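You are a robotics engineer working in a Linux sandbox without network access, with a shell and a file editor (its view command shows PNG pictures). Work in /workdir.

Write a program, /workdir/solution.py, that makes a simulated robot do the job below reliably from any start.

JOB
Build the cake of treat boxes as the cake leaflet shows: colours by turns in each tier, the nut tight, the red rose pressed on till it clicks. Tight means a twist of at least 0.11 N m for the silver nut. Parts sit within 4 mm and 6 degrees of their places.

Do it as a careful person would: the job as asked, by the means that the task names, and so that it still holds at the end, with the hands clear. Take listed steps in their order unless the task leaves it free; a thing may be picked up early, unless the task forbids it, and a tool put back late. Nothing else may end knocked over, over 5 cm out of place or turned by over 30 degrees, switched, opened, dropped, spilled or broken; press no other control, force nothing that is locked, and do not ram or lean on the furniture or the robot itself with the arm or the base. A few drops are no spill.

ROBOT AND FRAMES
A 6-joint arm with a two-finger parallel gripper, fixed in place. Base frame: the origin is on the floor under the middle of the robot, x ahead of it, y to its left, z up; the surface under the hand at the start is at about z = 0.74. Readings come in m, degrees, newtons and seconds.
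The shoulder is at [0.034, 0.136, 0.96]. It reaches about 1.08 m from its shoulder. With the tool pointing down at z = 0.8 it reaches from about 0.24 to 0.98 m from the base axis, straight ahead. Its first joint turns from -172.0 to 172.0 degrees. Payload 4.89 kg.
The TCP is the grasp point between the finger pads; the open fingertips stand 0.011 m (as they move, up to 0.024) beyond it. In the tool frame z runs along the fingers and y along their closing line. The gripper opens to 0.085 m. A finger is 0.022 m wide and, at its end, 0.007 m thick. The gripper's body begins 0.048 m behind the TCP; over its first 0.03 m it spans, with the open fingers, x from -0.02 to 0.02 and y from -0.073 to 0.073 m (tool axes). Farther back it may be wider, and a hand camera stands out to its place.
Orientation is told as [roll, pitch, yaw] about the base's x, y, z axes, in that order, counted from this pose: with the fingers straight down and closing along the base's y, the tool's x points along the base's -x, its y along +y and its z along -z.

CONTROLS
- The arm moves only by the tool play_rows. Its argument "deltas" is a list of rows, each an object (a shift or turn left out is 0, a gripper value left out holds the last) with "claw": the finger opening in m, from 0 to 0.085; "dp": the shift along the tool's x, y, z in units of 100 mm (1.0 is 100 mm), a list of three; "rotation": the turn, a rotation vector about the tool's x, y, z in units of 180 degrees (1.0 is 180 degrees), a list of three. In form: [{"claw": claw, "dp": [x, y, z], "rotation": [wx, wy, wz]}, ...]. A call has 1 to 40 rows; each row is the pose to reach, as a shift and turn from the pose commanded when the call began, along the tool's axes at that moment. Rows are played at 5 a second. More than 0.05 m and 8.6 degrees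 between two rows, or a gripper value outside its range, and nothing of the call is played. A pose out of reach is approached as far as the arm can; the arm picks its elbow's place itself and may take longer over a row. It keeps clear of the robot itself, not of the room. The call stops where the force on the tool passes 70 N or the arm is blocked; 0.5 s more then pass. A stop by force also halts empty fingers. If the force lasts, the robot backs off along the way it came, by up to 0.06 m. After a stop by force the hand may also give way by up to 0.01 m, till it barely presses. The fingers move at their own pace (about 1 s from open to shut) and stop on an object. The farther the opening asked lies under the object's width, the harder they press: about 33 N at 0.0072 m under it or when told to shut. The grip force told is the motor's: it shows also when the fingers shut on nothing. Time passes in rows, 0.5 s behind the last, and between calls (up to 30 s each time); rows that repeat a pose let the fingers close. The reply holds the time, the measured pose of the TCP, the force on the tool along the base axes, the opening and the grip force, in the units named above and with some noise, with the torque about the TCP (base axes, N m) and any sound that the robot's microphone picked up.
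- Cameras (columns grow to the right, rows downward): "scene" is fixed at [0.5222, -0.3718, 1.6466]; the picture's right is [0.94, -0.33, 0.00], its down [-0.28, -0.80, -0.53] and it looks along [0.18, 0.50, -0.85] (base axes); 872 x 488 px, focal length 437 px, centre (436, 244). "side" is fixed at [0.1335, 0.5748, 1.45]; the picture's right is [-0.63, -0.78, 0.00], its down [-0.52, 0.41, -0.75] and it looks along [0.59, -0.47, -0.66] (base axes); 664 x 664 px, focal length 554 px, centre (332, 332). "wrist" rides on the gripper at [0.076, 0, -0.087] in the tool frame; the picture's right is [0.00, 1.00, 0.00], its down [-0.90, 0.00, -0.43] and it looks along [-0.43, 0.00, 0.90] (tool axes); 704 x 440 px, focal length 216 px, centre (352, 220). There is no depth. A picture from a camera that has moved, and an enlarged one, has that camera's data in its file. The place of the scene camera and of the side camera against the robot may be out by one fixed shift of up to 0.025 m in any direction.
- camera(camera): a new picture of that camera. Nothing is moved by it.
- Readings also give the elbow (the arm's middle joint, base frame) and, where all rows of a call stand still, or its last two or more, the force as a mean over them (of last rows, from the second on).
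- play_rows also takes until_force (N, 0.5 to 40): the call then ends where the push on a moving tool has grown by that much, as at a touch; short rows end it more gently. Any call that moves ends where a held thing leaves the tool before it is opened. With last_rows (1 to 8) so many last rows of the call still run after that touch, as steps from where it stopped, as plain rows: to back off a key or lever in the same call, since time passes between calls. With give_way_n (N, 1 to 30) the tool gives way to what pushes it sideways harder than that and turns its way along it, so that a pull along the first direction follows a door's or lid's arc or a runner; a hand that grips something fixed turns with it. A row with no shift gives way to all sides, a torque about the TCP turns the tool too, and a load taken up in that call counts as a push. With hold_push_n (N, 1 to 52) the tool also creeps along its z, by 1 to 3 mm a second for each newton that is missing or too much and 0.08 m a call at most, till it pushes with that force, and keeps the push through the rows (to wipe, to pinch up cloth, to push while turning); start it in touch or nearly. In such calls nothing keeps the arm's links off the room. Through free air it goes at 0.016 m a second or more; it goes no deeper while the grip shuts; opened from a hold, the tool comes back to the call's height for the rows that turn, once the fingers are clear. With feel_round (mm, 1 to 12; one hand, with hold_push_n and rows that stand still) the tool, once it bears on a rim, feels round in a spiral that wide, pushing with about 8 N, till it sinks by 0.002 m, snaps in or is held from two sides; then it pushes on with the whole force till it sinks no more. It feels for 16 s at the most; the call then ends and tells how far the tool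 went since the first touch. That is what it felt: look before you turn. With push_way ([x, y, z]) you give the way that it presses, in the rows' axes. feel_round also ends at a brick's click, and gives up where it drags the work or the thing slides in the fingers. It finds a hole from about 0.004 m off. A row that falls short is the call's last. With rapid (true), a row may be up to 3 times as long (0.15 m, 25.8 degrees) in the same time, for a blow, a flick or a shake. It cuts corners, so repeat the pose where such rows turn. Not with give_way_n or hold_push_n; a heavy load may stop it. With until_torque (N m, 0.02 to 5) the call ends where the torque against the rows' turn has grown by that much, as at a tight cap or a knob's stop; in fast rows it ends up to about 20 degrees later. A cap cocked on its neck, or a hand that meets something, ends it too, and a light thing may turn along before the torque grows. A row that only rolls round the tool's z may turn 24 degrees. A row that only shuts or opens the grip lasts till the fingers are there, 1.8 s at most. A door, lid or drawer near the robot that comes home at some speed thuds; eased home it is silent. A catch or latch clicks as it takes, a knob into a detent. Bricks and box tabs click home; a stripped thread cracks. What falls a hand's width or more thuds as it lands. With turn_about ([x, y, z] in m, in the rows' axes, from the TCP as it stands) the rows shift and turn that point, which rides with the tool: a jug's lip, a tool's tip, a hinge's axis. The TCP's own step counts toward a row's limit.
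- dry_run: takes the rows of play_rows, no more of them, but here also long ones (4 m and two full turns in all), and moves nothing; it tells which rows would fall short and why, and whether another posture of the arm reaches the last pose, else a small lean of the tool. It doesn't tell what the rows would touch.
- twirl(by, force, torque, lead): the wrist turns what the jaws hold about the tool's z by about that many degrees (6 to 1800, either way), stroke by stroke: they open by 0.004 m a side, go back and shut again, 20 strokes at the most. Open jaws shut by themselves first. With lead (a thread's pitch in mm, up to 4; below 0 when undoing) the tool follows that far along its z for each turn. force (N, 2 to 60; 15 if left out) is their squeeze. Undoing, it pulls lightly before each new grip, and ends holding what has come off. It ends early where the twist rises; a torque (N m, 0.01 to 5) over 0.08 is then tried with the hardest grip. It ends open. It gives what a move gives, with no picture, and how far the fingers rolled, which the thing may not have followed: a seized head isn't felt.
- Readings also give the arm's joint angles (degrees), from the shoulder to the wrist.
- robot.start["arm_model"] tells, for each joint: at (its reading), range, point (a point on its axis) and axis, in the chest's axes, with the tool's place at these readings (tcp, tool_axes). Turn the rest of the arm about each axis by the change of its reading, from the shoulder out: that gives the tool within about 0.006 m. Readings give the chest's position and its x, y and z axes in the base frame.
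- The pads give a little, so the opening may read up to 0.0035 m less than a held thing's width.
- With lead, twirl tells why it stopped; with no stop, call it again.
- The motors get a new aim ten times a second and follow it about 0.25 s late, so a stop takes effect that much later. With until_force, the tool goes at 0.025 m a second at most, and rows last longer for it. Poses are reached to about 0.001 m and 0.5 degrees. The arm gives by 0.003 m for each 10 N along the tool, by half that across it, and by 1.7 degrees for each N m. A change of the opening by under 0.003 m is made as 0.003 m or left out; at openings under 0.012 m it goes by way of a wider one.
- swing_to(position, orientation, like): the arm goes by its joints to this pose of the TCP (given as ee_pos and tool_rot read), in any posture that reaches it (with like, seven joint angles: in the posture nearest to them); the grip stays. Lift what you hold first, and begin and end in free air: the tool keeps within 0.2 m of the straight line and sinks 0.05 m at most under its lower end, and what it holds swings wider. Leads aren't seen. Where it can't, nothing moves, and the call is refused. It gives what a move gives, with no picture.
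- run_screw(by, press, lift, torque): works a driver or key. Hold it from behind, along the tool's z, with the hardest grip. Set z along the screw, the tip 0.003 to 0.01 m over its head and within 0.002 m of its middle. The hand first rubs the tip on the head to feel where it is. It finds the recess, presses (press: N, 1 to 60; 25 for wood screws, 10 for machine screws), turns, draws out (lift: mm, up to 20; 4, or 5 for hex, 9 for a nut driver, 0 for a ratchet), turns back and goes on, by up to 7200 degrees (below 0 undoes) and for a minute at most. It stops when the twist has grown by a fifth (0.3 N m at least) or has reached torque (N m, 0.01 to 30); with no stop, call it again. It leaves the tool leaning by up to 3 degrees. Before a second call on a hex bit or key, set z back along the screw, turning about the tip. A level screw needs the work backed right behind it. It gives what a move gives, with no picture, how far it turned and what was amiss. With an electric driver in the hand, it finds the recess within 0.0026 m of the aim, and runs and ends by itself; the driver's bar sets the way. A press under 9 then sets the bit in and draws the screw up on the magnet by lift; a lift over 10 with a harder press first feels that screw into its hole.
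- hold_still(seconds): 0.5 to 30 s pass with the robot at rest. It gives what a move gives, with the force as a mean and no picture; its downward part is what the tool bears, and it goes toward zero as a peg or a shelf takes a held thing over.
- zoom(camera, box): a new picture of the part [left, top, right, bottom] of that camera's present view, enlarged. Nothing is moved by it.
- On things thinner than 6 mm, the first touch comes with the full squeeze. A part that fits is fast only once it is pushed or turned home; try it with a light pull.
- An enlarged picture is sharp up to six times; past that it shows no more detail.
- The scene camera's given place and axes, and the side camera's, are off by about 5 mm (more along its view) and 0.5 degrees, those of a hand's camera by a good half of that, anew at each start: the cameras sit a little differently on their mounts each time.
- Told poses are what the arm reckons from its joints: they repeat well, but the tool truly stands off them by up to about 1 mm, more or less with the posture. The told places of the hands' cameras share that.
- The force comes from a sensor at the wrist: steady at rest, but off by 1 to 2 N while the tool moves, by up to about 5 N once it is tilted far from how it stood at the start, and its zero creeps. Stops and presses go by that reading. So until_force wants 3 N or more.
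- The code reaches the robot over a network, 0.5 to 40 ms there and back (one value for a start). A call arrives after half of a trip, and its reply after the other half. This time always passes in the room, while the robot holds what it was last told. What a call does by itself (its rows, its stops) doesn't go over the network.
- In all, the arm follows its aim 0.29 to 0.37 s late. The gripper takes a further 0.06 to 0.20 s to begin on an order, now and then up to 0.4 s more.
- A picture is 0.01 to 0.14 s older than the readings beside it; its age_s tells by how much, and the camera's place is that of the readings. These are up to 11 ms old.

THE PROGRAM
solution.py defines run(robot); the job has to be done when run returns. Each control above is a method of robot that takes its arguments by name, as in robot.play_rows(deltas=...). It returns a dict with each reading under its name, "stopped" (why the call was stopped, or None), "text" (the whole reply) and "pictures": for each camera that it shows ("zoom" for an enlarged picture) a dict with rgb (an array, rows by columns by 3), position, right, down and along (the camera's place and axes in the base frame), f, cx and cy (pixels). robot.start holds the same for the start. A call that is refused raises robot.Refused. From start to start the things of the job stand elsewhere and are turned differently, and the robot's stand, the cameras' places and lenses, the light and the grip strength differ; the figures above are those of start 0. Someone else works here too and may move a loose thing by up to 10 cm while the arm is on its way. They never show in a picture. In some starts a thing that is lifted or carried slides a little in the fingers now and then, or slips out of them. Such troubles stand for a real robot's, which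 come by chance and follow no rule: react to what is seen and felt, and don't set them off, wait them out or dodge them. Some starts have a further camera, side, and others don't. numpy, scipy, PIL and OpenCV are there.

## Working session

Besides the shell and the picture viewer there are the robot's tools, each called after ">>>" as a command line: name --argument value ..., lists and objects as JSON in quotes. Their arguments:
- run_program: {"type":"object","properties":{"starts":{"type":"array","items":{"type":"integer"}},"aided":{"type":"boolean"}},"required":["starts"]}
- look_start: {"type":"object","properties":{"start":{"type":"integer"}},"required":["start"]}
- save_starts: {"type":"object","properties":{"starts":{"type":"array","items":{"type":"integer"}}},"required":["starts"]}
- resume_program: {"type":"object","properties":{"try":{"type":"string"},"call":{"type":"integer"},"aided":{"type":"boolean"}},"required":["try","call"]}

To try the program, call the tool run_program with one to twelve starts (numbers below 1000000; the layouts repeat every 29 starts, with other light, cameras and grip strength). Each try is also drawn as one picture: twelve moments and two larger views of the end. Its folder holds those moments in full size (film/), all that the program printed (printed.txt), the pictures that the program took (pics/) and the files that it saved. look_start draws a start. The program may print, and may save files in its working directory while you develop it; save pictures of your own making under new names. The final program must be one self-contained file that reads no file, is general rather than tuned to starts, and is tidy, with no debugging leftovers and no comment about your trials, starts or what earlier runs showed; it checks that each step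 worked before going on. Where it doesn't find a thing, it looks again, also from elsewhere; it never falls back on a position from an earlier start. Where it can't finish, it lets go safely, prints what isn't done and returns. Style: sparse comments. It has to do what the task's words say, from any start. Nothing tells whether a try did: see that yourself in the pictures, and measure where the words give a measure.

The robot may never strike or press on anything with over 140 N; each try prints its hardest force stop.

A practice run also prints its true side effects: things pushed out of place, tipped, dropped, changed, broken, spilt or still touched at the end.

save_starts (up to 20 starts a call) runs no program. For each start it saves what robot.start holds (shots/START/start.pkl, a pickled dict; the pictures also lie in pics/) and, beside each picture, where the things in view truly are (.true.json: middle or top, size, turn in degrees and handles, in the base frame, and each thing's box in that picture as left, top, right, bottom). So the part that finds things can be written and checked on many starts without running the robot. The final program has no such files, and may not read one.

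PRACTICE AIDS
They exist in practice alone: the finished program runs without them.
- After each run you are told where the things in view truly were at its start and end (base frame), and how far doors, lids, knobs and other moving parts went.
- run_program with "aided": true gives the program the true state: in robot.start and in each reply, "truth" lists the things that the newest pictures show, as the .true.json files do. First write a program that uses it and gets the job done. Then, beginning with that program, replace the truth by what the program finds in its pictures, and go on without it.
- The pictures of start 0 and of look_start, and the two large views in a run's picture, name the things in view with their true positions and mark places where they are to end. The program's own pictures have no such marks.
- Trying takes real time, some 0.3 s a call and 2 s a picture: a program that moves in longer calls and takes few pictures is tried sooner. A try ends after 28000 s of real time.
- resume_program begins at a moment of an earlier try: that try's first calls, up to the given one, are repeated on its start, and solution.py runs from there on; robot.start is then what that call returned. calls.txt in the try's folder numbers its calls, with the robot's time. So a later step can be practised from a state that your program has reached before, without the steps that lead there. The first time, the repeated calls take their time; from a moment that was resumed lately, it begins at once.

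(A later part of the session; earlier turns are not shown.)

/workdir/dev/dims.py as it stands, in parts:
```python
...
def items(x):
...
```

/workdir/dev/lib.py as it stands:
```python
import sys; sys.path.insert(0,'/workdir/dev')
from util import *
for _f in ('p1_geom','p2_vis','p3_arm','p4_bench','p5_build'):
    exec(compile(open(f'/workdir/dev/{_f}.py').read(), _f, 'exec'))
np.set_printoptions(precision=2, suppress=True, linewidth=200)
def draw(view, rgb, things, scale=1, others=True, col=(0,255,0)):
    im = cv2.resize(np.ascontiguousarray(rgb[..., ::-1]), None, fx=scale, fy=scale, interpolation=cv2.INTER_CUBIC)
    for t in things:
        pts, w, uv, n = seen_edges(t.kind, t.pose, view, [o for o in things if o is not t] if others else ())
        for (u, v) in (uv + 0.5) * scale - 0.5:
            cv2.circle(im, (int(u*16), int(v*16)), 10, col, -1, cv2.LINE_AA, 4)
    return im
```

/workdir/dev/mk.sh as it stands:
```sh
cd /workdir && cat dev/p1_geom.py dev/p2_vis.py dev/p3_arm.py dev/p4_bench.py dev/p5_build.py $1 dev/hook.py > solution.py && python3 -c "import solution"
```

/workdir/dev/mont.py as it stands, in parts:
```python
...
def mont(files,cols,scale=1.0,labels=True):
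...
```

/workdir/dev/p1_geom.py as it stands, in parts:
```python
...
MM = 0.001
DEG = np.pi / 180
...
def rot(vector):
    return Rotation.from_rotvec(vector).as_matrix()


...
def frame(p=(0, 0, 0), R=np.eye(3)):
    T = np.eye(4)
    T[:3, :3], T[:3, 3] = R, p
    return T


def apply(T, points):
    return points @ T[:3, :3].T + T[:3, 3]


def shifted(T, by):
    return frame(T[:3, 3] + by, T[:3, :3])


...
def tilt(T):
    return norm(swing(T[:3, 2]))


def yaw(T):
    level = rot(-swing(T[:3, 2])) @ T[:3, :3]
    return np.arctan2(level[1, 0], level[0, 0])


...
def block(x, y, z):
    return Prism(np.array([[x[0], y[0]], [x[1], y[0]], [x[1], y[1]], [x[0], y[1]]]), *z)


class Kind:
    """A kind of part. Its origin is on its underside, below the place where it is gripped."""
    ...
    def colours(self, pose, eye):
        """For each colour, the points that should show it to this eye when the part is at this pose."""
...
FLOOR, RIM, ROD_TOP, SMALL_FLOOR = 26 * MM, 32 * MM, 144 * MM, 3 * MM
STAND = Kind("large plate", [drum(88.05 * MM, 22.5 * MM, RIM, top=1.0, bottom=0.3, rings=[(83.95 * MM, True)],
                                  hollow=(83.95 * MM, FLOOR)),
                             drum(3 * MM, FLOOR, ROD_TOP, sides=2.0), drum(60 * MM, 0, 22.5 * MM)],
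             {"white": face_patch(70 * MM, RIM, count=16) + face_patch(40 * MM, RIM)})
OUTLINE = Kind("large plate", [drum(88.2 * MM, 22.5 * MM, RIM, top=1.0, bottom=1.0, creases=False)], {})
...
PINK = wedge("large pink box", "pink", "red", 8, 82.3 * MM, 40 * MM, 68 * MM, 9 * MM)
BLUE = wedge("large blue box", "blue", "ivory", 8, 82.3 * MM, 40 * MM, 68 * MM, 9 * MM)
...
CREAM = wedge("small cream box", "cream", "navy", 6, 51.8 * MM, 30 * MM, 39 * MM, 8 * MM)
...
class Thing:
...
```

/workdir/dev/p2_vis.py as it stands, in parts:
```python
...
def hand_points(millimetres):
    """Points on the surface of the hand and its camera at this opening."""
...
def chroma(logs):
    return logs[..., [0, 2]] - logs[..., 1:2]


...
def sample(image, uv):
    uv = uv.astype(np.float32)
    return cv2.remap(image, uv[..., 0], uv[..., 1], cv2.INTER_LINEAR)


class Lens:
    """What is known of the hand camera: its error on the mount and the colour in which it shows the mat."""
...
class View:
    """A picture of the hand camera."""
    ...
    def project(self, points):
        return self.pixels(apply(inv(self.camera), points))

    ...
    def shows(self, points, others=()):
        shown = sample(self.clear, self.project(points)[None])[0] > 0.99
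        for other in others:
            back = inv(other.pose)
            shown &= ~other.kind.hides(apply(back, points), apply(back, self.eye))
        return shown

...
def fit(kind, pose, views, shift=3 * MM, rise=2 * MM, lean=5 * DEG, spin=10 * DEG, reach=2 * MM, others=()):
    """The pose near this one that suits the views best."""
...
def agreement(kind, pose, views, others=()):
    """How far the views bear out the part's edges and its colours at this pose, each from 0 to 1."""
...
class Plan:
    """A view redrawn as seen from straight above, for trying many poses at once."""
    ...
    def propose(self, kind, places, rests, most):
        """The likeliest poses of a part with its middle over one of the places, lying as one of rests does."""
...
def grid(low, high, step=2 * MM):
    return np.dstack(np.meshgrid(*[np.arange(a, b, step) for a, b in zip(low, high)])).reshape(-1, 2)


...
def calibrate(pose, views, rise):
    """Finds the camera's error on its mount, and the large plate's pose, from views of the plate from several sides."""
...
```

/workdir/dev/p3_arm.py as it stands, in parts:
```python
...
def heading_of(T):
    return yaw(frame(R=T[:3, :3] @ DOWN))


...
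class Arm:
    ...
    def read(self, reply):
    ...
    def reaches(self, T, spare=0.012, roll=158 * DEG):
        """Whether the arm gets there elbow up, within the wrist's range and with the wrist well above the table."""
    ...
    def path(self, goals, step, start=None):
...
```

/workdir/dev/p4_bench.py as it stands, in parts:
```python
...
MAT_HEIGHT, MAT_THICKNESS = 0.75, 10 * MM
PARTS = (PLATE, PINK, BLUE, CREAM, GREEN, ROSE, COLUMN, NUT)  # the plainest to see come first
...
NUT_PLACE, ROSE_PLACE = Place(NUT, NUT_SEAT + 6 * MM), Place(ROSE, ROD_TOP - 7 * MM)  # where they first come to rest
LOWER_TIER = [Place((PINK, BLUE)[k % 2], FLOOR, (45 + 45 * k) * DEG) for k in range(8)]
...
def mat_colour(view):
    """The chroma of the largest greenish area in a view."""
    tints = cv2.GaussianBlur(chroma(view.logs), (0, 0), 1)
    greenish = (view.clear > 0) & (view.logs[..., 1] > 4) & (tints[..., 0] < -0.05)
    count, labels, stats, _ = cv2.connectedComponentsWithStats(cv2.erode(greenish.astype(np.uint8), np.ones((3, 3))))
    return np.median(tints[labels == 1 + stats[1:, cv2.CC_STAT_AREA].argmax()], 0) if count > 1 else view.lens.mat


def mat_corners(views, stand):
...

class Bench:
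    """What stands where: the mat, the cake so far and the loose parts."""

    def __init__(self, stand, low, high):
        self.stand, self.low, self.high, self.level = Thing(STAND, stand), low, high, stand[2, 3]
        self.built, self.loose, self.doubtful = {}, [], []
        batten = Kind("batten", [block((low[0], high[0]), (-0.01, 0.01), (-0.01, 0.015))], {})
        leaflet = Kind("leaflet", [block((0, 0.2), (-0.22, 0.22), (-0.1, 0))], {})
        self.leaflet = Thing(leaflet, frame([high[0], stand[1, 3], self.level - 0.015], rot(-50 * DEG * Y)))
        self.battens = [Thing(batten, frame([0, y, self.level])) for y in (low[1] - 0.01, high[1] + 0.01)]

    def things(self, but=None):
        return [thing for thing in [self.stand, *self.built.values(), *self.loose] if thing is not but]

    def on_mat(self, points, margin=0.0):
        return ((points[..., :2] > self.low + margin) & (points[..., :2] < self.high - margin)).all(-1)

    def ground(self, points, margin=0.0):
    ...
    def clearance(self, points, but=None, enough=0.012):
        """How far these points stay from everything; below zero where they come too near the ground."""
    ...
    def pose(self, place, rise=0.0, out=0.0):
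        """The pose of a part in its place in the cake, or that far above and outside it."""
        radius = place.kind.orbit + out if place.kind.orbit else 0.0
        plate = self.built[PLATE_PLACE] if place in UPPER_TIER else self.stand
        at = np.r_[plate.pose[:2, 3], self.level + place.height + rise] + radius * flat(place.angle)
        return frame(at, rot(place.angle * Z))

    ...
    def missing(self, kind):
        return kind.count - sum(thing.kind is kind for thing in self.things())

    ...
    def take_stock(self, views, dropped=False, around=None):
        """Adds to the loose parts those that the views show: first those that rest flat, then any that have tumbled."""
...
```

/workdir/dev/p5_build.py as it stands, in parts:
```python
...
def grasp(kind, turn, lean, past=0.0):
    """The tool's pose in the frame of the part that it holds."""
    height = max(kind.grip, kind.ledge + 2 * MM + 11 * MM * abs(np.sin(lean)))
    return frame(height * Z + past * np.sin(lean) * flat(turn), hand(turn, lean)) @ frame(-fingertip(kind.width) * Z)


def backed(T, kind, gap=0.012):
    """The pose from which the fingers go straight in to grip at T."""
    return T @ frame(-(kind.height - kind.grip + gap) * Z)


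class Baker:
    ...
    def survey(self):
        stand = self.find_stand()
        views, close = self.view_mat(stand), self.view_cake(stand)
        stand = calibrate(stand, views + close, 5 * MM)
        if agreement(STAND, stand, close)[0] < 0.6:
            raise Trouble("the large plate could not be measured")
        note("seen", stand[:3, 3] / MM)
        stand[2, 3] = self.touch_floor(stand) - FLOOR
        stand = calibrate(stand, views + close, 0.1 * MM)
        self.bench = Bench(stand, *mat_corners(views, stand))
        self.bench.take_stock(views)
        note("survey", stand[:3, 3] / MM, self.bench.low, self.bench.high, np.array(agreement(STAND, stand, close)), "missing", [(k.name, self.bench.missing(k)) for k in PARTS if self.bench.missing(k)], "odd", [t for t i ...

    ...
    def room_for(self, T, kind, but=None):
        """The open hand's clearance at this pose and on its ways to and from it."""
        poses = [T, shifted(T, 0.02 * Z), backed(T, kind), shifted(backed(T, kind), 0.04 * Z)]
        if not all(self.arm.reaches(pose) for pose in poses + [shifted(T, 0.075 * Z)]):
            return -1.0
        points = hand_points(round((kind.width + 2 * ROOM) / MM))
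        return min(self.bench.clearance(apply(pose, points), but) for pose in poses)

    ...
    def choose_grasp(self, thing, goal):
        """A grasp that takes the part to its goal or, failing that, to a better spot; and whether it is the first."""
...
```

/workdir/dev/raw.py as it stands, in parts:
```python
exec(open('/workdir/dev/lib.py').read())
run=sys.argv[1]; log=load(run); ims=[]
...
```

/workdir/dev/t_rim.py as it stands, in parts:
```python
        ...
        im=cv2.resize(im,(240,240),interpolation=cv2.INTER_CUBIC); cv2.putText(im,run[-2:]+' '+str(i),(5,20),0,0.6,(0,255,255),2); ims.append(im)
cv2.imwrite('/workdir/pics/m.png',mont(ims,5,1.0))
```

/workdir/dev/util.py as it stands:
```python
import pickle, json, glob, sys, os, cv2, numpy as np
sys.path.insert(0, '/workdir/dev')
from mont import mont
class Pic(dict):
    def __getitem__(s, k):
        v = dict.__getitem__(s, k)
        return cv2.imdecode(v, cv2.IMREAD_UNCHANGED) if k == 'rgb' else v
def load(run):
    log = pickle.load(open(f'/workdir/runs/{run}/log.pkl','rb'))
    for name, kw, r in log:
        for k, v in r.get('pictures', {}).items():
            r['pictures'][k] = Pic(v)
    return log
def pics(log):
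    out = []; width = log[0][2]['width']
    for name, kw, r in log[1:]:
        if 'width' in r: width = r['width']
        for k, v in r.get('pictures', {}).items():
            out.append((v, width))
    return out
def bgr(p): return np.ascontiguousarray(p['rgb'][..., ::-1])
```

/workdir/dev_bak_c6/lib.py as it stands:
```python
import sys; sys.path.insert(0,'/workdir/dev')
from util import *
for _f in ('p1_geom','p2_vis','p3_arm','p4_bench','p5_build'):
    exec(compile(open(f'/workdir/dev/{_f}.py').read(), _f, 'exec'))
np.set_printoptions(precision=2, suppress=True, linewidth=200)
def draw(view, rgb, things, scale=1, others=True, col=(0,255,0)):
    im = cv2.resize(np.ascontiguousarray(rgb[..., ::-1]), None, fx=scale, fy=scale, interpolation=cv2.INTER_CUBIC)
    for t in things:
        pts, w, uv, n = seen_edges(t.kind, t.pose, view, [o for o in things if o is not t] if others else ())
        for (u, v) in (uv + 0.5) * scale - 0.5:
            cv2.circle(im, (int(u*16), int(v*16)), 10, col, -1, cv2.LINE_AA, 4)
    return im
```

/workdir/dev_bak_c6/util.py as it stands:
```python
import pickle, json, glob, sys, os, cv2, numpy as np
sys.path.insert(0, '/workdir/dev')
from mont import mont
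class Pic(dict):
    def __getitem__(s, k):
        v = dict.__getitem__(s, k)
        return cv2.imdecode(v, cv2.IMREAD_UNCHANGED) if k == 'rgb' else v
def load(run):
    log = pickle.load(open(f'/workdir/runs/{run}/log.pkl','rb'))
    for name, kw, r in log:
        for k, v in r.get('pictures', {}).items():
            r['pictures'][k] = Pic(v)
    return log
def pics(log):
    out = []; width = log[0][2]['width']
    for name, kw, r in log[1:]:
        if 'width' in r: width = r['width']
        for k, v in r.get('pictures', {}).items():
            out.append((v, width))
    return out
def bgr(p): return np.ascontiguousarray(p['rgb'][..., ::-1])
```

```bash
cd /workdir && export OMP_NUM_THREADS=1 && cat > dev/t_leaf.py <<'E'
exec(open('/workdir/dev/lib.py').read())
import re
runs={}
for d in sorted(glob.glob('/workdir/runs/0[12]*_start*')+glob.glob('/workdir/runs/032_start*')):
    if os.path.exists(d+'/pics/002_wrist.png') and len(glob.glob(d+'/pics/*zoom.png'))>12: runs[int(d.split('start')[1])%29]=d
def getview(f,lens):
    p=json.load(open(f[:-3]+'json')); p['rgb']=cv2.imread(f)[...,::-1]; return View(p,0.085,lens),p
ims=[]
for k in sorted(runs):
    d=runs[k]; lens=Lens()
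    v,p=getview(d+'/pics/002_wrist.png',lens); lens.mat=mat_colour(v)
    low, high = np.array([0.3, -0.5]), np.array([1.05, 0.6])
    st=Plan(v,low,high,0.75+RIM).propose(OUTLINE, grid(low, high, 3 * MM), [frame(0.75 * Z)], 1)[0].pose
    zs=sorted(glob.glob(d+'/pics/*zoom.png'))[:8]
    vs=[getview(f,lens) for f in zs]
    st=calibrate(st,[a for a,b in vs],5*MM)
    x,y=np.meshgrid(st[0,3]+np.arange(0.10,0.30,0.002),st[1,3]+np.arange(-0.3,0.3,0.002),indexing='ij')
    pts=np.dstack([x,y,np.full_like(x,0.74)]); out=np.zeros(x.shape+(3,),np.uint8)
    for a,b in [vs[2],vs[4],vs[3]]:
        uv=a.project(pts); ok=sample(a.clear,uv)>0.99
        out[ok]=sample(np.ascontiguousarray(b['rgb'][...,::-1]),uv)[ok]
    for i in range(0,100,10): out[i,:8]=(0,0,255)
    cv2.putText(out,f'{k} {st[0,3]:.2f} {st[1,3]:.2f}',(100,15),0,0.45,(0,255,255),1)
    ims.append(out)
cv2.imwrite('/workdir/pics/m.png',mont(ims,4,1.1))
E
python3 dev/t_leaf.py
```

```text
(no output)
```

View /workdir/pics/m.png

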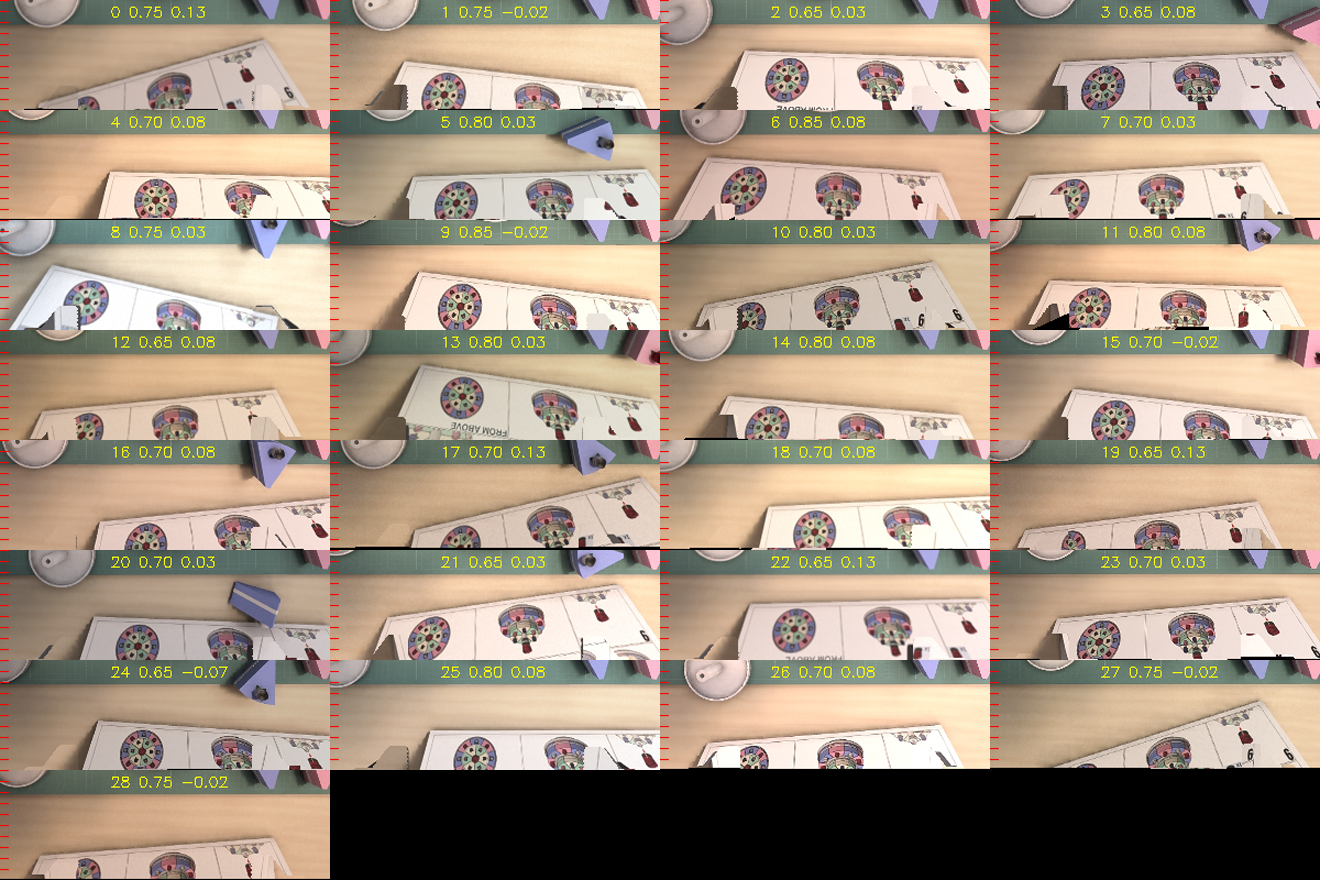

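```bash
cd /workdir && export OMP_NUM_THREADS=1 && cat > dev/t_leaf2.py <<'E'
exec(open('/workdir/dev/lib.py').read())
p=json.load(open('/workdir/shots/20/pics/000_side.json'))
def ray(u,v): return (u-p['cx'])/p['f']*np.array(p['right'])+(v-p['cy'])/p['f']*np.array(p['down'])+np.array(p['along'])
e=np.array(p['position'])
def onz(u,v,z=0.74): r=ray(u,v); return e+r*(z-e[2])/r[2]
a,b=onz(52,403),onz(252,257); print(a,b,norm(a-b))
d=(b-a)/norm(b-a); r=ray(173,89); t=e+r*((b-e)@d)/(r@d); print(t,norm(t-b),np.degrees(np.arcsin((t-b)[2]/norm(t-b))))
E
python3 dev/t_leaf2.py
python3 - <<'E'
import cv2, numpy as np, glob
ims=[]
for k in (0,3,8,13,17,20):
    im=cv2.imread(f'/workdir/shots/{k}/pics/000_scene.png')[0:300,430:800]; ims.append(im)
cv2.imwrite('/workdir/pics/m.png',np.vstack([np.hstack(ims[k:k+3]) for k in (0,3)]))
E
```

```text
[0.94 0.33 0.74] [ 0.93 -0.09  0.74] 0.41795535939323264
[ 1.07 -0.09  1.  ] 0.3009025657192506 60.88756145921096
```

View /workdir/pics/m.png

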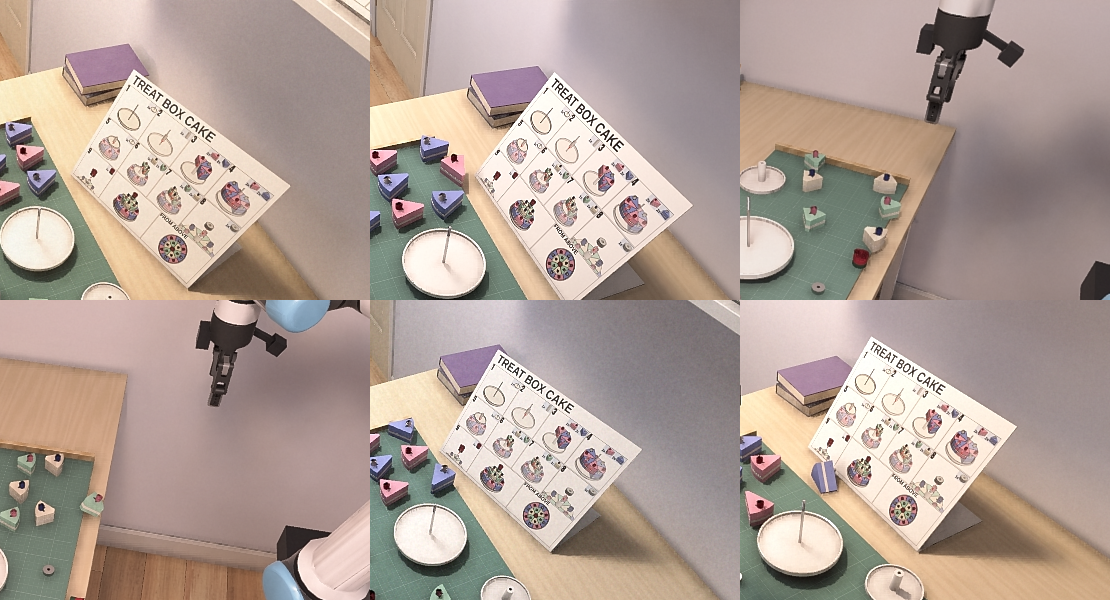

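```bash
cd /workdir && export OMP_NUM_THREADS=1 && cp -r dev dev_bak_c7 && python3 - <<'E'
p='dev/p4_bench.py'
s=open(p).read()
s=s.replace('''class Bench:
    """What stands where: the mat, the cake so far and the loose parts."""

    def __init__(self, stand, low, high):
        self.stand, self.low, self.high, self.level = Thing(STAND, stand), low, high, stand[2, 3]
        self.built, self.loose, self.doubtful = {}, [], []
        batten = Kind("batten", [block((low[0], high[0]), (-0.01, 0.01), (-0.01, 0.015))], {})
        leaflet = Kind("leaflet", [block((0, 0.2), (-0.22, 0.22), (-0.1, 0))], {})
        self.leaflet = Thing(leaflet, frame([high[0], stand[1, 3], self.level - 0.015], rot(-50 * DEG * Y)))
''','''def leaflet_foot(views, edge):
    """The line behind this point of the mat's edge where wood gives way to paper; the edge itself if none shows."""
    lines = [frame(edge + x * X, rot(turn * DEG * Z)) for x in np.arange(0.01, 0.16, 2 * MM) for turn in range(-30, 31)]
    sides = np.array([[x, y, 0] for x in (-2.5 * MM, 2.5 * MM) for y in np.arange(-0.16, 0.16, 8 * MM)])
    points, rises, seen = np.array([apply(line, sides) for line in lines]), 0.0, 1e-6
    for view in views:
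        uv = view.project(points)
        before, behind = np.split(chroma(sample(view.logs, uv))[..., 1], 2, axis=1)
        shown = np.minimum(*np.split(sample(view.clear, uv), 2, axis=1)) > 0.99
        rises, seen = rises + shown * np.clip((behind - before) / 0.08, -1, 1), seen + shown
    scores = (rises / seen).mean(1)
    note("leaflet %.2f" % scores.max(), (lines[scores.argmax()][:3, 3] - edge) / MM, yaw(lines[scores.argmax()]) / DEG)
    return lines[scores.argmax()] if scores.max() > 0.5 else frame(edge)


class Bench:
    """What stands where: the mat, the cake so far and the loose parts."""

    def __init__(self, stand, views):
        low, high = mat_corners(views, stand)
        self.stand, self.low, self.high, self.level = Thing(STAND, stand), low, high, stand[2, 3]
        self.built, self.loose, self.doubtful = {}, [], []
        foot = leaflet_foot(views, np.array([high[0], stand[1, 3], self.level - MAT_THICKNESS]))
        leaflet = Kind("leaflet", [block((0, 0.3), (-0.3, 0.3), (-0.1, 0))], {})
        self.leaflet = Thing(leaflet, foot @ frame(R=rot(-60 * DEG * Y)))
        batten = Kind("batten", [block((low[0], high[0]), (-0.01, 0.01), (-0.01, 0.015))], {})
''')
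open(p,'w').write(s)
p='dev/p5_build.py'
s=open(p).read()
s=s.replace("Bench(stand, *mat_corners(views, stand))","Bench(stand, views)")
open(p,'w').write(s)
E
cat > dev/t_leaf3.py <<'E'
exec(open('/workdir/dev/lib.py').read())
import time
said=[]
def note(*a): said.append(a)
def getview(f,lens):
    p=json.load(open(f[:-3]+'json')); p['rgb']=cv2.imread(f)[...,::-1]; return View(p,0.085,lens),p
runs={}
for d in sorted(glob.glob('/workdir/runs/0[12]*_start*')+glob.glob('/workdir/runs/032_start*')):
    if os.path.exists(d+'/pics/002_wrist.png') and len(glob.glob(d+'/pics/*zoom.png'))>12: runs[int(d.split('start')[1])]=d
ims=[]
for k in sorted(runs,key=lambda k:(k%29,k)):
    d=runs[k]; lens=Lens()
    v,p=getview(d+'/pics/002_wrist.png',lens); lens.mat=mat_colour(v)
    low, high = np.array([0.3, -0.5]), np.array([1.05, 0.6])
    st=Plan(v,low,high,0.75+RIM).propose(OUTLINE, grid(low, high, 3 * MM), [frame(0.75 * Z)], 1)[0].pose
    zs=sorted(glob.glob(d+'/pics/*zoom.png'))[:8]
    vs=[getview(f,lens) for f in zs]
    st=calibrate(st,[a for a,b in vs],5*MM)
    t=time.time(); b=Bench(st,[a for a,b in vs[:6]]); t=time.time()-t
    print(k%29,k,said[-1][0],said[-1][1][0].round(),round(said[-1][2]),'%.1f'%t,end=' | ')
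E
python3 dev/t_leaf3.py
```

```text
0 29 leaflet 1.00 82.0 16 0.2 | 0 58 leaflet 1.00 82.0 16 0.2 | 0 87 leaflet 1.00 80.0 16 0.2 | 1 1 leaflet 1.00 88.0 -7 0.2 | 1 30 leaflet 1.00 90.0 -7 0.2 | 1 59 leaflet 1.00 88.0 -7 0.2 | 1 88 leaflet 1.00 90.0 -7 0.2 | 2 2 leaflet 0.94 56.0 -2 0.2 | 2 31 leaflet 0.94 56.0 -2 0.2 | 2 60 leaflet 0.94 56.0 -2 0.2 | 2 89 leaflet 0.94 56.0 -2 0.2 | 3 3 leaflet 1.00 64.0 3 0.2 | 3 32 leaflet 1.00 64.0 2 0.2 | 3 61 leaflet 0.99 64.0 2 0.2 | 3 90 leaflet 1.00 64.0 2 0.2 | 4 4 leaflet 0.81 74.0 -2 0.2 | 4 33 leaflet 0.81 74.0 -2 0.2 | 4 62 leaflet 0.80 74.0 -2 0.2 | 5 5 leaflet 0.95 76.0 2 0.2 | 5 34 leaflet 0.96 76.0 2 0.2 | 5 63 leaflet 0.95 76.0 2 0.2 | 6 6 leaflet 1.00 60.0 -4 0.2 | 6 35 leaflet 1.00 60.0 -4 0.2 | 6 64 leaflet 1.00 60.0 -4 0.2 | 7 7 leaflet 1.00 66.0 3 0.2 | 7 36 leaflet 1.00 64.0 3 0.2 | 7 65 leaflet 1.00 66.0 3 0.2 | 8 8 leaflet 1.00 88.0 -13 0.2 | 8 37 leaflet 1.00 88.0 -13 0.2 | 8 66 leaflet 1.00 86.0 -13 0.2 | 9 9 leaflet 0.92 72.0 -7 0.2 | 9 38 leaflet 0.93 70.0 -7 0.2 | 9 67 leaflet 0.93 70.0 -7 0.2 | 10 10 leaflet 1.00 72.0 11 0.2 | 10 39 leaflet 1.00 72.0 11 0.2 | 10 68 leaflet 1.00 72.0 11 0.2 | 11 11 leaflet 1.00 74.0 -2 0.2 | 11 40 leaflet 1.00 74.0 -2 0.2 | 11 69 leaflet 1.00 74.0 -2 0.2 | 12 12 leaflet 1.00 86.0 5 0.2 | 12 41 leaflet 1.00 86.0 5 0.2 | 12 70 leaflet 1.00 86.0 5 0.2 | 13 13 leaflet 0.91 42.0 -9 0.2 | 13 42 leaflet 0.91 42.0 -9 0.2 | 13 71 leaflet 0.92 42.0 -9 0.2 | 14 14 leaflet 1.00 92.0 -5 0.2 | 14 43 leaflet 1.00 94.0 -5 0.2 | 14 72 leaflet 1.00 92.0 -5 0.2 | 15 15 leaflet 0.96 84.0 -6 0.2 | 15 44 leaflet 0.96 84.0 -6 0.2 | 15 73 leaflet 0.96 84.0 -6 0.2 | 16 16 leaflet 0.87 94.0 6 0.2 | 16 45 leaflet 0.87 96.0 6 0.2 | 16 74 leaflet 0.87 94.0 6 0.2 | 17 17 leaflet 0.95 90.0 13 0.2 | 17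 46 leaflet 0.96 90.0 13 0.2 | 17 75 leaflet 0.96 90.0 13 0.2 | 18 18 leaflet 0.83 76.0 3 0.2 | 18 47 leaflet 0.82 76.0 3 0.2 | 18 76 leaflet 0.82 76.0 3 0.2 | 19 19 leaflet 1.00 92.0 7 0.2 | 19 48 leaflet 1.00 94.0 7 0.2 | 19 77 leaflet 1.00 94.0 7 0.2 | 20 20 leaflet 0.83 84.0 -2 0.2 | 20 49 leaflet 0.84 84.0 -2 0.2 | 21 21 leaflet 1.00 54.0 8 0.2 | 22 22 leaflet 0.91 52.0 1 0.2 | 23 23 leaflet 1.00 70.0 5 0.2 | 24 24 leaflet 0.87 78.0 -4 0.2 | 25 25 leaflet 0.86 86.0 0 0.2 | 26 26 leaflet 1.00 94.0 4 0.2 | 27 27 leaflet 1.00 94.0 18 0.2 | 28 28 leaflet 1.00 96.0 4 0.2 | 
```

```bash
cd /workdir && export OMP_NUM_THREADS=1 && cat > dev/off.py <<'E'
exec(open('/workdir/dev/lib.py').read())
Thing.__repr__ = lambda t: "<%s %s yaw %.0f tilt %.0f s %.2f>" % (t.kind.name, (t.pose[:3, 3] / MM).round(1), yaw(t.pose) / DEG, tilt(t.pose) / DEG, t.score)
def note(*a): print(*a)
def snap(*a): pass
def getview(f,lens,opening=0.085):
    p=json.load(open(f[:-3]+'json')); p['rgb']=cv2.imread(f)[...,::-1]; return View(p,opening,lens),p
class R: pass
def setup(d, shot):
    r=R(); r.start=pickle.load(open(f'/workdir/shots/{shot}/start.pkl','rb'))
    B=Baker(r); lens=B.arm.lens
    v,p=getview(d+'/pics/002_wrist.png',lens); lens.mat=mat_colour(v)
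    low, high = np.array([0.3, -0.5]), np.array([1.05, 0.6])
    st=Plan(v,low,high,0.75+RIM).propose(OUTLINE, grid(low, high, 3 * MM), [frame(0.75 * Z)], 1)[0].pose
    vs=[getview(f,lens)[0] for f in sorted(glob.glob(d+'/pics/*zoom.png'))[:8]]
    st=calibrate(st,vs,5*MM); st[2,3]=0.7495; st=calibrate(st,vs,0.1*MM)
    B.bench=Bench(st,vs[:6]); B.bench.take_stock(vs[:6])
    return B
E
cat > dev/t_g20.py <<'E'
exec(open('/workdir/dev/off.py').read())
B=setup('/workdir/runs/032_start20',20); b=B.bench
print(b.low,b.high)
for t in b.loose:
    if tilt(t.pose)>0.1 or t.score<0.6:
        print(t)
        G,direct=B.choose_grasp(t,b.pose(LOWER_TIER[7]) if t.kind.orbit else b.pose(ROSE_PLACE))
        if G is None: print('  none')
        else:
            T=t.pose@G; print('  ',direct,T[:3,3],T[:3,2],heading_of(T)/DEG,B.room_for(T,t.kind,t)/MM)
        if t.kind is BLUE:
            for lean in (-45,-60,-75,-85,-90):
                for past in (6,3,0):
                  out=[]
                  for a in range(0,360,15):
                    T=t.pose@grasp(t.kind,a*DEG,lean*DEG,past*MM)
                    if T[2,2]<-0.48:
                        pts=hand_points(30)
                        out.append('%d:%s%.1f'%(a,'R' if all(B.arm.reaches(p) for p in (T,backed(T,t.kind),shifted(backed(T,t.kind),0.04*Z),shifted(T,0.075*Z))) else '-',b.clearance(apply(T,pts),t)/MM))
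                  print(lean,past,' '.join(out))
E
python3 dev/t_g20.py
```

```text
leaflet 0.83 [84.  0.  0.] -2.0
[ 0.49 -0.37] [0.84 0.43]
<red rose [467.3  61.3 753. ] yaw -91 tilt 87 s 0.64>
   False [0.45 0.06 0.77] [ 0.21 -0.02 -0.98] -4.373620354896119 12.0
```

```bash
cd /workdir && python3 - <<'E'
import cv2, numpy as np, glob,os
fs=sorted(glob.glob('runs/032_start26/pics/*zoom.png'))
print(len(fs))
ims=[]
for f in fs[8:8+130]:
    im=cv2.resize(cv2.imread(f),(128,80),interpolation=cv2.INTER_AREA); cv2.putText(im,os.path.basename(f)[:3],(2,12),0,0.4,(0,255,255),1); ims.append(im)
while len(ims)%10: ims.append(ims[0]*0)
cv2.imwrite('pics/m.png',np.vstack([np.hstack(ims[k:k+10]) for k in range(0,len(ims),10)]))
E
```

```text
224
```

View /workdir/pics/m.png

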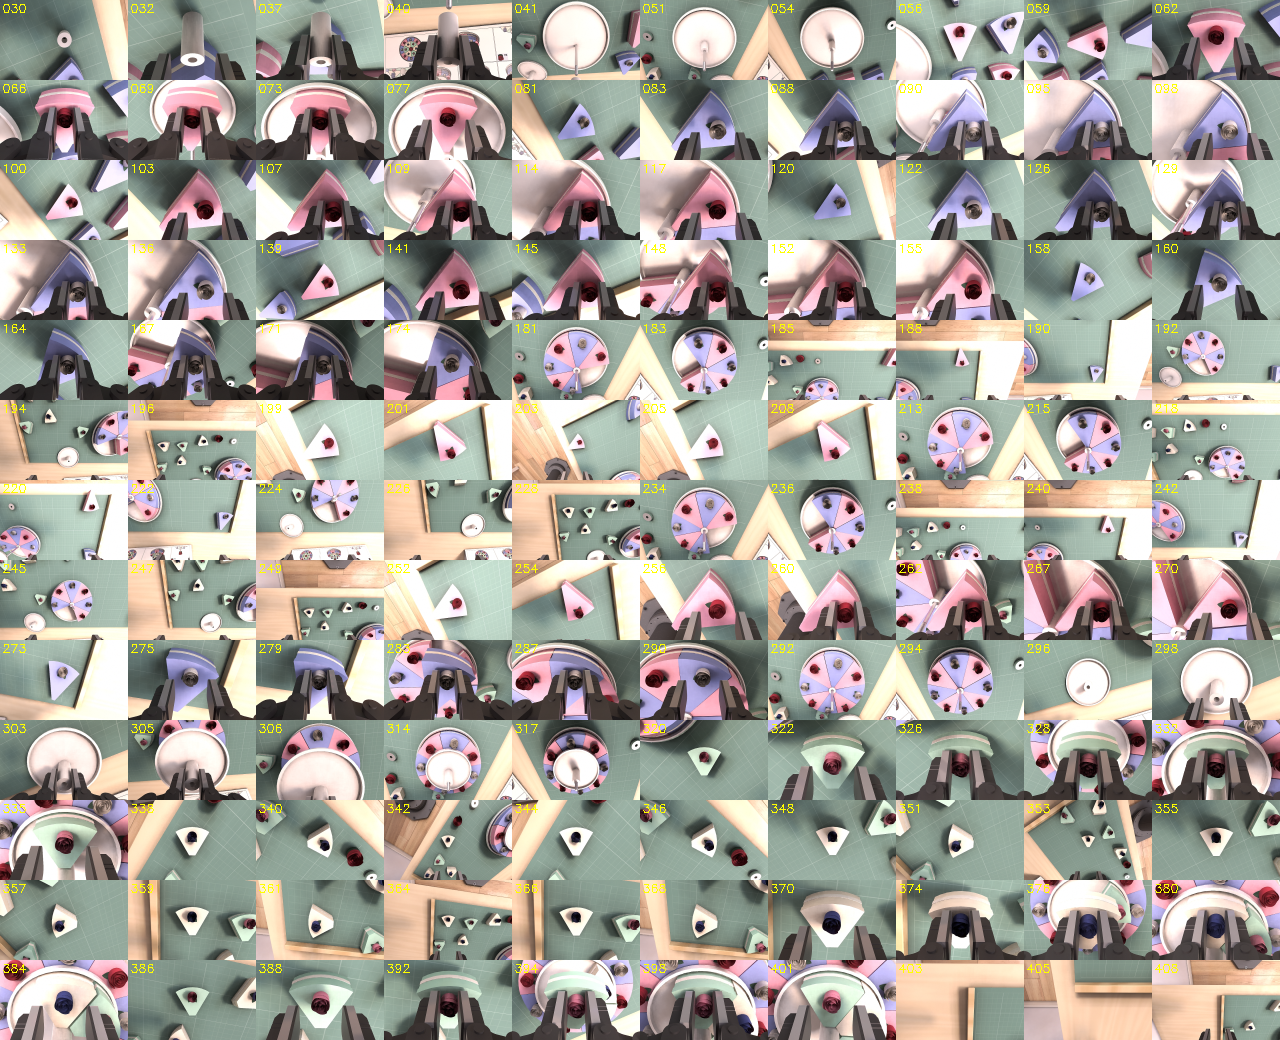

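```bash
cd /workdir && export OMP_NUM_THREADS=1 && python3 - <<'E'
import cv2, numpy as np, glob,os
ims=[]
for i in (4,7,56,199,252,338,348,296):
    im=cv2.imread(f'runs/032_start26/pics/{i:03d}_zoom.png') if os.path.exists(f'runs/032_start26/pics/{i:03d}_zoom.png') else np.zeros((440,704,3),np.uint8)
    print(i,im.shape,(im.min(2)>=250).mean().round(3),(im.max(2)>=250).mean().round(3))
    im=cv2.resize(im,(600,375)); cv2.putText(im,str(i),(2,20),0,0.7,(0,255,255),2); ims.append(im)
cv2.imwrite('pics/m.png',np.vstack([np.hstack(ims[k:k+2]) for k in range(0,6,2)]))
E
cat > dev/t_exp.py <<'E'
import cv2,numpy as np,glob,os
runs={}
for d in sorted(glob.glob('/workdir/runs/0[12]*_start*')+glob.glob('/workdir/runs/032_start*')):
    if os.path.exists(d+'/pics/002_wrist.png') and len(glob.glob(d+'/pics/*zoom.png'))>12: runs[int(d.split('start')[1])]=d
out=[]
for k,d in runs.items():
    fs=sorted(glob.glob(d+'/pics/*zoom.png'))[:6]
    ims=[cv2.imread(f) for f in fs]
    out.append((np.mean([(im.min(2)>=245).mean() for im in ims]),np.mean([np.median(im[...,1]) for im in ims]),k))
print(' '.join('%d:%.3f/%.0f'%(k,a,b) for a,b,k in sorted(out,reverse=True)))
E
python3 dev/t_exp.py
```

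```text
4 (440, 704, 3) 0.117 0.312
7 (440, 704, 3) 0.333 0.528
56 (440, 704, 3) 0.117 0.28
199 (440, 704, 3) 0.158 0.395
252 (440, 704, 3) 0.167 0.399
338 (440, 704, 3) 0.01 0.188
348 (440, 704, 3) 0.017 0.062
296 (440, 704, 3) 0.141 0.365
26:0.179/193 66:0.047/155 35:0.046/170 15:0.039/156 17:0.039/159 36:0.037/155 76:0.037/166 10:0.033/164 14:0.031/160 21:0.028/158 59:0.025/161 61:0.023/164 19:0.023/158 46:0.020/161 13:0.019/158 39:0.018/156 2:0.018/154 22:0.017/150 23:0.014/154 67:0.014/156 43:0.012/153 69:0.011/156 29:0.011/151 27:0.010/150 73:0.010/147 62:0.010/156 58:0.009/152 72:0.008/148 18:0.008/143 12:0.008/148 90:0.007/136 20:0.007/150 44:0.007/143 48:0.007/139 16:0.007/142 1:0.007/149 88:0.007/144 74:0.007/134 40:0.006/131 4:0.006/152 65:0.006/154 30:0.006/133 33:0.006/132 6:0.006/128 25:0.006/142 75:0.006/134 11:0.005/140 71:0.005/145 42:0.005/146 45:0.005/146 34:0.004/132 28:0.004/131 8:0.004/152 31:0.004/154 38:0.003/141 9:0.003/141 64:0.003/128 3:0.002/146 63:0.001/150 89:0.001/142 37:0.001/139 41:0.001/143 32:0.001/152 49:0.000/122 70:0.000/131 5:0.000/141 87:0.000/130 24:0.000/132 7:0.000/123 77:0.000/138 68:0.000/136 60:0.000/129 47:0.000/121
```

View /workdir/pics/m.png

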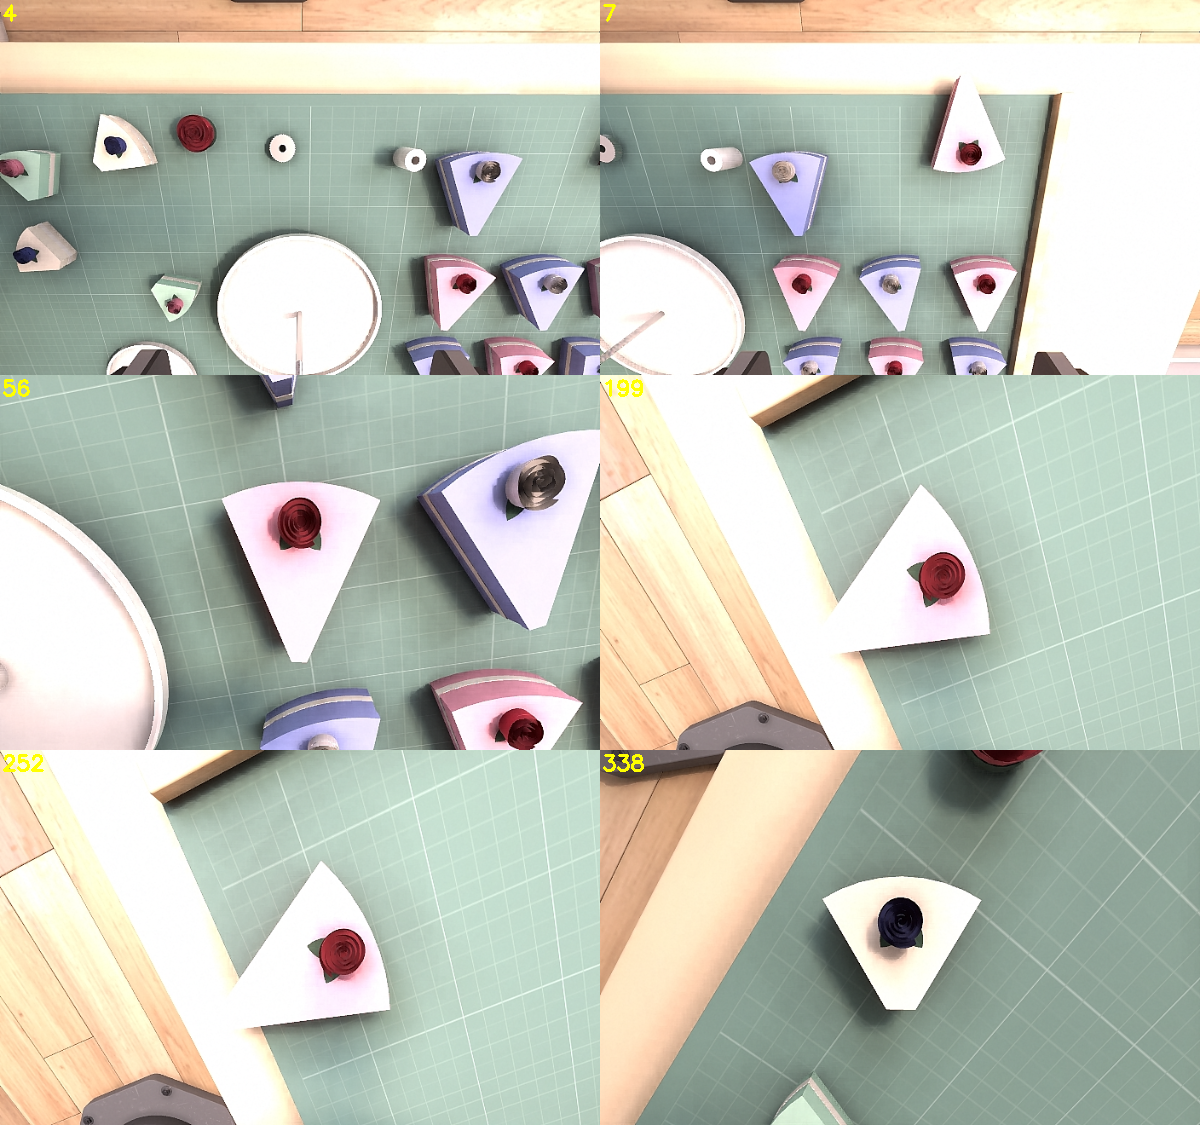

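```bash
cd /workdir && export OMP_NUM_THREADS=1 && cat > dev/t_c26.py <<'E'
exec(open('/workdir/dev/off.py').read())
d='/workdir/runs/032_start26'
B=setup(d,26); b=B.bench; lens=B.arm.lens
print('mat',lens.mat,'missing',[(k.name,b.missing(k)) for k in PARTS if b.missing(k)])
print([t for t in b.loose if t.score<0.75], b.doubtful)
def report(kind,xy,yw,idx,op):
    for i in idx:
        v,p=getview(d+f'/pics/{i:03d}_zoom.png',lens,op)
        pose=frame([*xy,b.level],rot(yw*DEG*Z)); pose=shifted(pose,(np.r_[xy,0]-apply(pose,kind.middle))*[1,1,0])
        pose=fit(kind,pose,[v],rise=0.3*MM,lean=0.01*DEG,reach=3*MM)
        s='%d %s %s'%(i,kind.name,np.array(agreement(kind,pose,[v])))
        for c,spots in kind.colours(pose,v.eye).items():
            l=sample(v.logs,v.project(spots)[None])[0]; t=chroma(l)-lens.mat
            s+=' | %s %s..%s rgb %s'%(c,np.percentile(t,20,axis=0),np.percentile(t,80,axis=0),np.median(np.exp(l)-8,0).round())
        print(s)
report(PINK,(0.513,0.396),8,(7,199,201,252,254),0.03)
report(CREAM,(0.534,-0.084),127,(4,338,340,344),0.028)
report(CREAM,(0.632,-0.182),-116,(348,351,355),0.028)
report(CREAM,(0.555,-0.26),-173,(359,361,366,368),0.028)
E
python3 dev/t_c26.py
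python3 - <<'E'
import cv2,numpy as np,glob
for d in ('032_start26','029_start76','032_start21','032_start49','029_start77','029_start68','032_start24'):
    ims=np.vstack([cv2.GaussianBlur(cv2.imread(f),(0,0),0.8).reshape(-1,3) for f in sorted(glob.glob(f'/workdir/runs/{d}/pics/*zoom.png'))[:12]])
    print(d,[np.percentile(ims,q,axis=0)[::-1] for q in (95,99,99.9)])
E
```

```text
leaflet 1.00 [94.  0.  0.] 4.0
mat [-0.12 -0.07] missing [('large pink box', 1)]
[<large blue box [651.9 332.1 748.9] yaw -170 tilt 0 s 0.67>, <large blue box [755.5 428.7 749.6] yaw 171 tilt 0 s 0.66>, <small cream box [ 627.7 -188.6  749. ] yaw -116 tilt 0 s 0.68>, <large pink box [651.6 425.7 749.4] yaw -177 tilt 0 s 0.41>, <small cream box [ 547.2 -260.9  749.5] yaw -173 tilt 0 s 0.47>, <small cream box [ 512.1 -339.8  789.2] yaw 41 tilt 157 s 0.38>] [<small cream box [528.9 -77.4 749. ] yaw 127 tilt 0 s 0.36>, <small cream box [529.  -77.7 747.8] yaw 127 tilt 0 s 0.36>, <small cream box [ 623.1 -345.3  789.2] yaw 41 tilt 158 s 0.32>, <small green box [528.9 -77.4 749. ] yaw 127 tilt 0 s 0.27>, <small green box [521.6 363.8 767.3] yaw -35 tilt 82 s 0.25>, <small green box [518.8 -35.8 749.5] yaw -169 tilt 0 s 0.23>, <red rose [541.7 410.1 751.4] yaw 1 tilt 8 s 0.27>, <column [505.8 409.3 758.5] yaw 30 tilt 90 s 0.60>, <column [ 806.9 -119.7  758.3] yaw -78 tilt 90 s 0.54>, <column [507.8 388.2 758.5] yaw -8 tilt 90 s 0.49>, <silver nut [538.1 370.3 749.5] yaw 1 tilt 0 s 0.35>, <silver nut [495.9 382.7 749.5] yaw -1 tilt 0 s 0.32>, <silver nut [542.6 -86.9 749.5] yaw 2 tilt 0 s 0.31>]
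7 large pink box [0.84 0.27] | pink [0.12 0.07]..[0.16 0.11] rgb [255. 254. 255.] | red [1.12 0.11]..[1.29 0.18] rgb [91. 28. 31.]
199 large pink box [0.88 0.31] | pink [0.12 0.07]..[0.18 0.14] rgb [255. 254. 255.] | red [1.13 0.2 ]..[1.24 0.23] rgb [106.  30.  37.]
201 large pink box [0.92 0.65] | pink [0.12 0.08]..[0.38 0.19] rgb [255. 236. 254.] | red [1.14 0.26]..[1.2  0.29] rgb [88. 26. 34.]
252 large pink box [0.87 0.29] | pink [0.12 0.07]..[0.17 0.13] rgb [255. 254. 255.] | red [1.13 0.2 ]..[1.29 0.23] rgb [114.  37.  44.]
254 large pink box [0.92 0.82] | pink [0.2  0.15]..[0.47 0.19] rgb [255. 216. 236.] | red [1.18 0.27]..[1.21 0.29] rgb [77. 21. 28.]
4 small cream box [0.85 0.57] | cream [ 0.12 -0.  ]..[0.13 0.07] rgb [255. 255. 245.] | navy [0.17 0.52]..[0.2  0.54] rgb [39. 36. 60.]
338 small cream box [0.99 0.56] | cream [ 0.12 -0.01]..[0.14 0.04] rgb [255. 255. 237.] | navy [0.21 0.44]..[0.36 0.55] rgb [27. 23. 37.]
340 small cream box [0.96 0.47] | cream [ 0.12 -0.01]..[0.12 0.06] rgb [255. 255. 241.] | navy [0.23 0.48]..[0.59 0.59] rgb [21. 10. 19.]
344 small cream box [0.99 0.45] | cream [0.12 0.01]..[0.12 0.07] rgb [255. 255. 250.] | navy [0.2  0.48]..[0.46 0.51] rgb [33. 31. 48.]
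348 small cream box [0.97 0.62] | cream [0.12 0.01]..[0.23 0.07] rgb [254. 254. 241.] | navy [0.32 0.43]..[0.4  0.56] rgb [10.  7. 15.]
351 small cream box [0.92 0.49] | cream [0.12 0.01]..[0.12 0.07] rgb [255. 255. 244.] | navy [0.17 0.48]..[0.24 0.59] rgb [26. 22. 42.]
355 small cream box [0.99 0.55] | cream [ 0.12 -0.  ]..[0.23 0.02] rgb [254. 247. 226.] | navy [0.33 0.34]..[0.44 0.5 ] rgb [7. 3. 9.]
359 small cream box [0.99 0.71] | cream [ 0.12 -0.01]..[0.18 0.02] rgb [255. 254. 232.] | navy [0.16 0.46]..[0.22 0.6 ] rgb [ 6.  5. 15.]
361 small cream box [0.92 0.63] | cream [ 0.12 -0.01]..[0.15 0.04] rgb [255. 254. 239.] | navy [0.12 0.49]..[0.16 0.55] rgb [34. 32. 55.]
366 small cream box [0.99 0.7 ] | cream [ 0.12 -0.01]..[0.18 0.02] rgb [255. 254. 232.] | navy [0.17 0.41]..[0.19 0.6 ] rgb [ 7.  6. 13.]
368 small cream box [0.93 0.71] | cream [ 0.12 -0.01]..[0.18 0.01] rgb [255. 252. 231.] | navy [0.13 0.51]..[0.16 0.54] rgb [31. 29. 48.]
032_start26 [array([255., 255., 255.]), array([255., 255., 255.]), array([255., 255., 255.])]
029_start76 [array([255., 254., 232.]), array([255., 255., 254.]), array([255., 255., 255.])]
032_start21 [array([254., 247., 230.]), array([255., 255., 253.]), array([255., 255., 255.])]
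032_start49 [array([213., 199., 192.]), array([228., 215., 212.]), array([232., 233., 237.])]
029_start77 [array([236., 215., 203.]), array([246., 230., 221.]), array([250., 240., 231.])]
029_start68 [array([222., 207., 190.]), array([233., 224., 211.]), array([239., 236., 233.])]
032_start24 [array([226., 211., 200.]), array([241., 233., 224.]), array([243., 243., 249.])]
```

>>> save_starts --starts '[21,22,23,24,25,27,28]'

```text
shots/21: start.pkl, pics/000_scene.true.json, pics/000_wrist.true.json, pics/000_side.true.json
shots/22: start.pkl, pics/000_scene.true.json, pics/000_wrist.true.json, pics/000_side.true.json
shots/23: start.pkl, pics/000_scene.true.json, pics/000_wrist.true.json, pics/000_side.true.json
shots/24: start.pkl, pics/000_scene.true.json, pics/000_wrist.true.json, pics/000_side.true.json
shots/25: start.pkl, pics/000_scene.true.json, pics/000_wrist.true.json, pics/000_side.true.json
shots/27: start.pkl, pics/000_scene.true.json, pics/000_wrist.true.json, pics/000_side.true.json
shots/28: start.pkl, pics/000_scene.true.json, pics/000_wrist.true.json, pics/000_side.true.json
```

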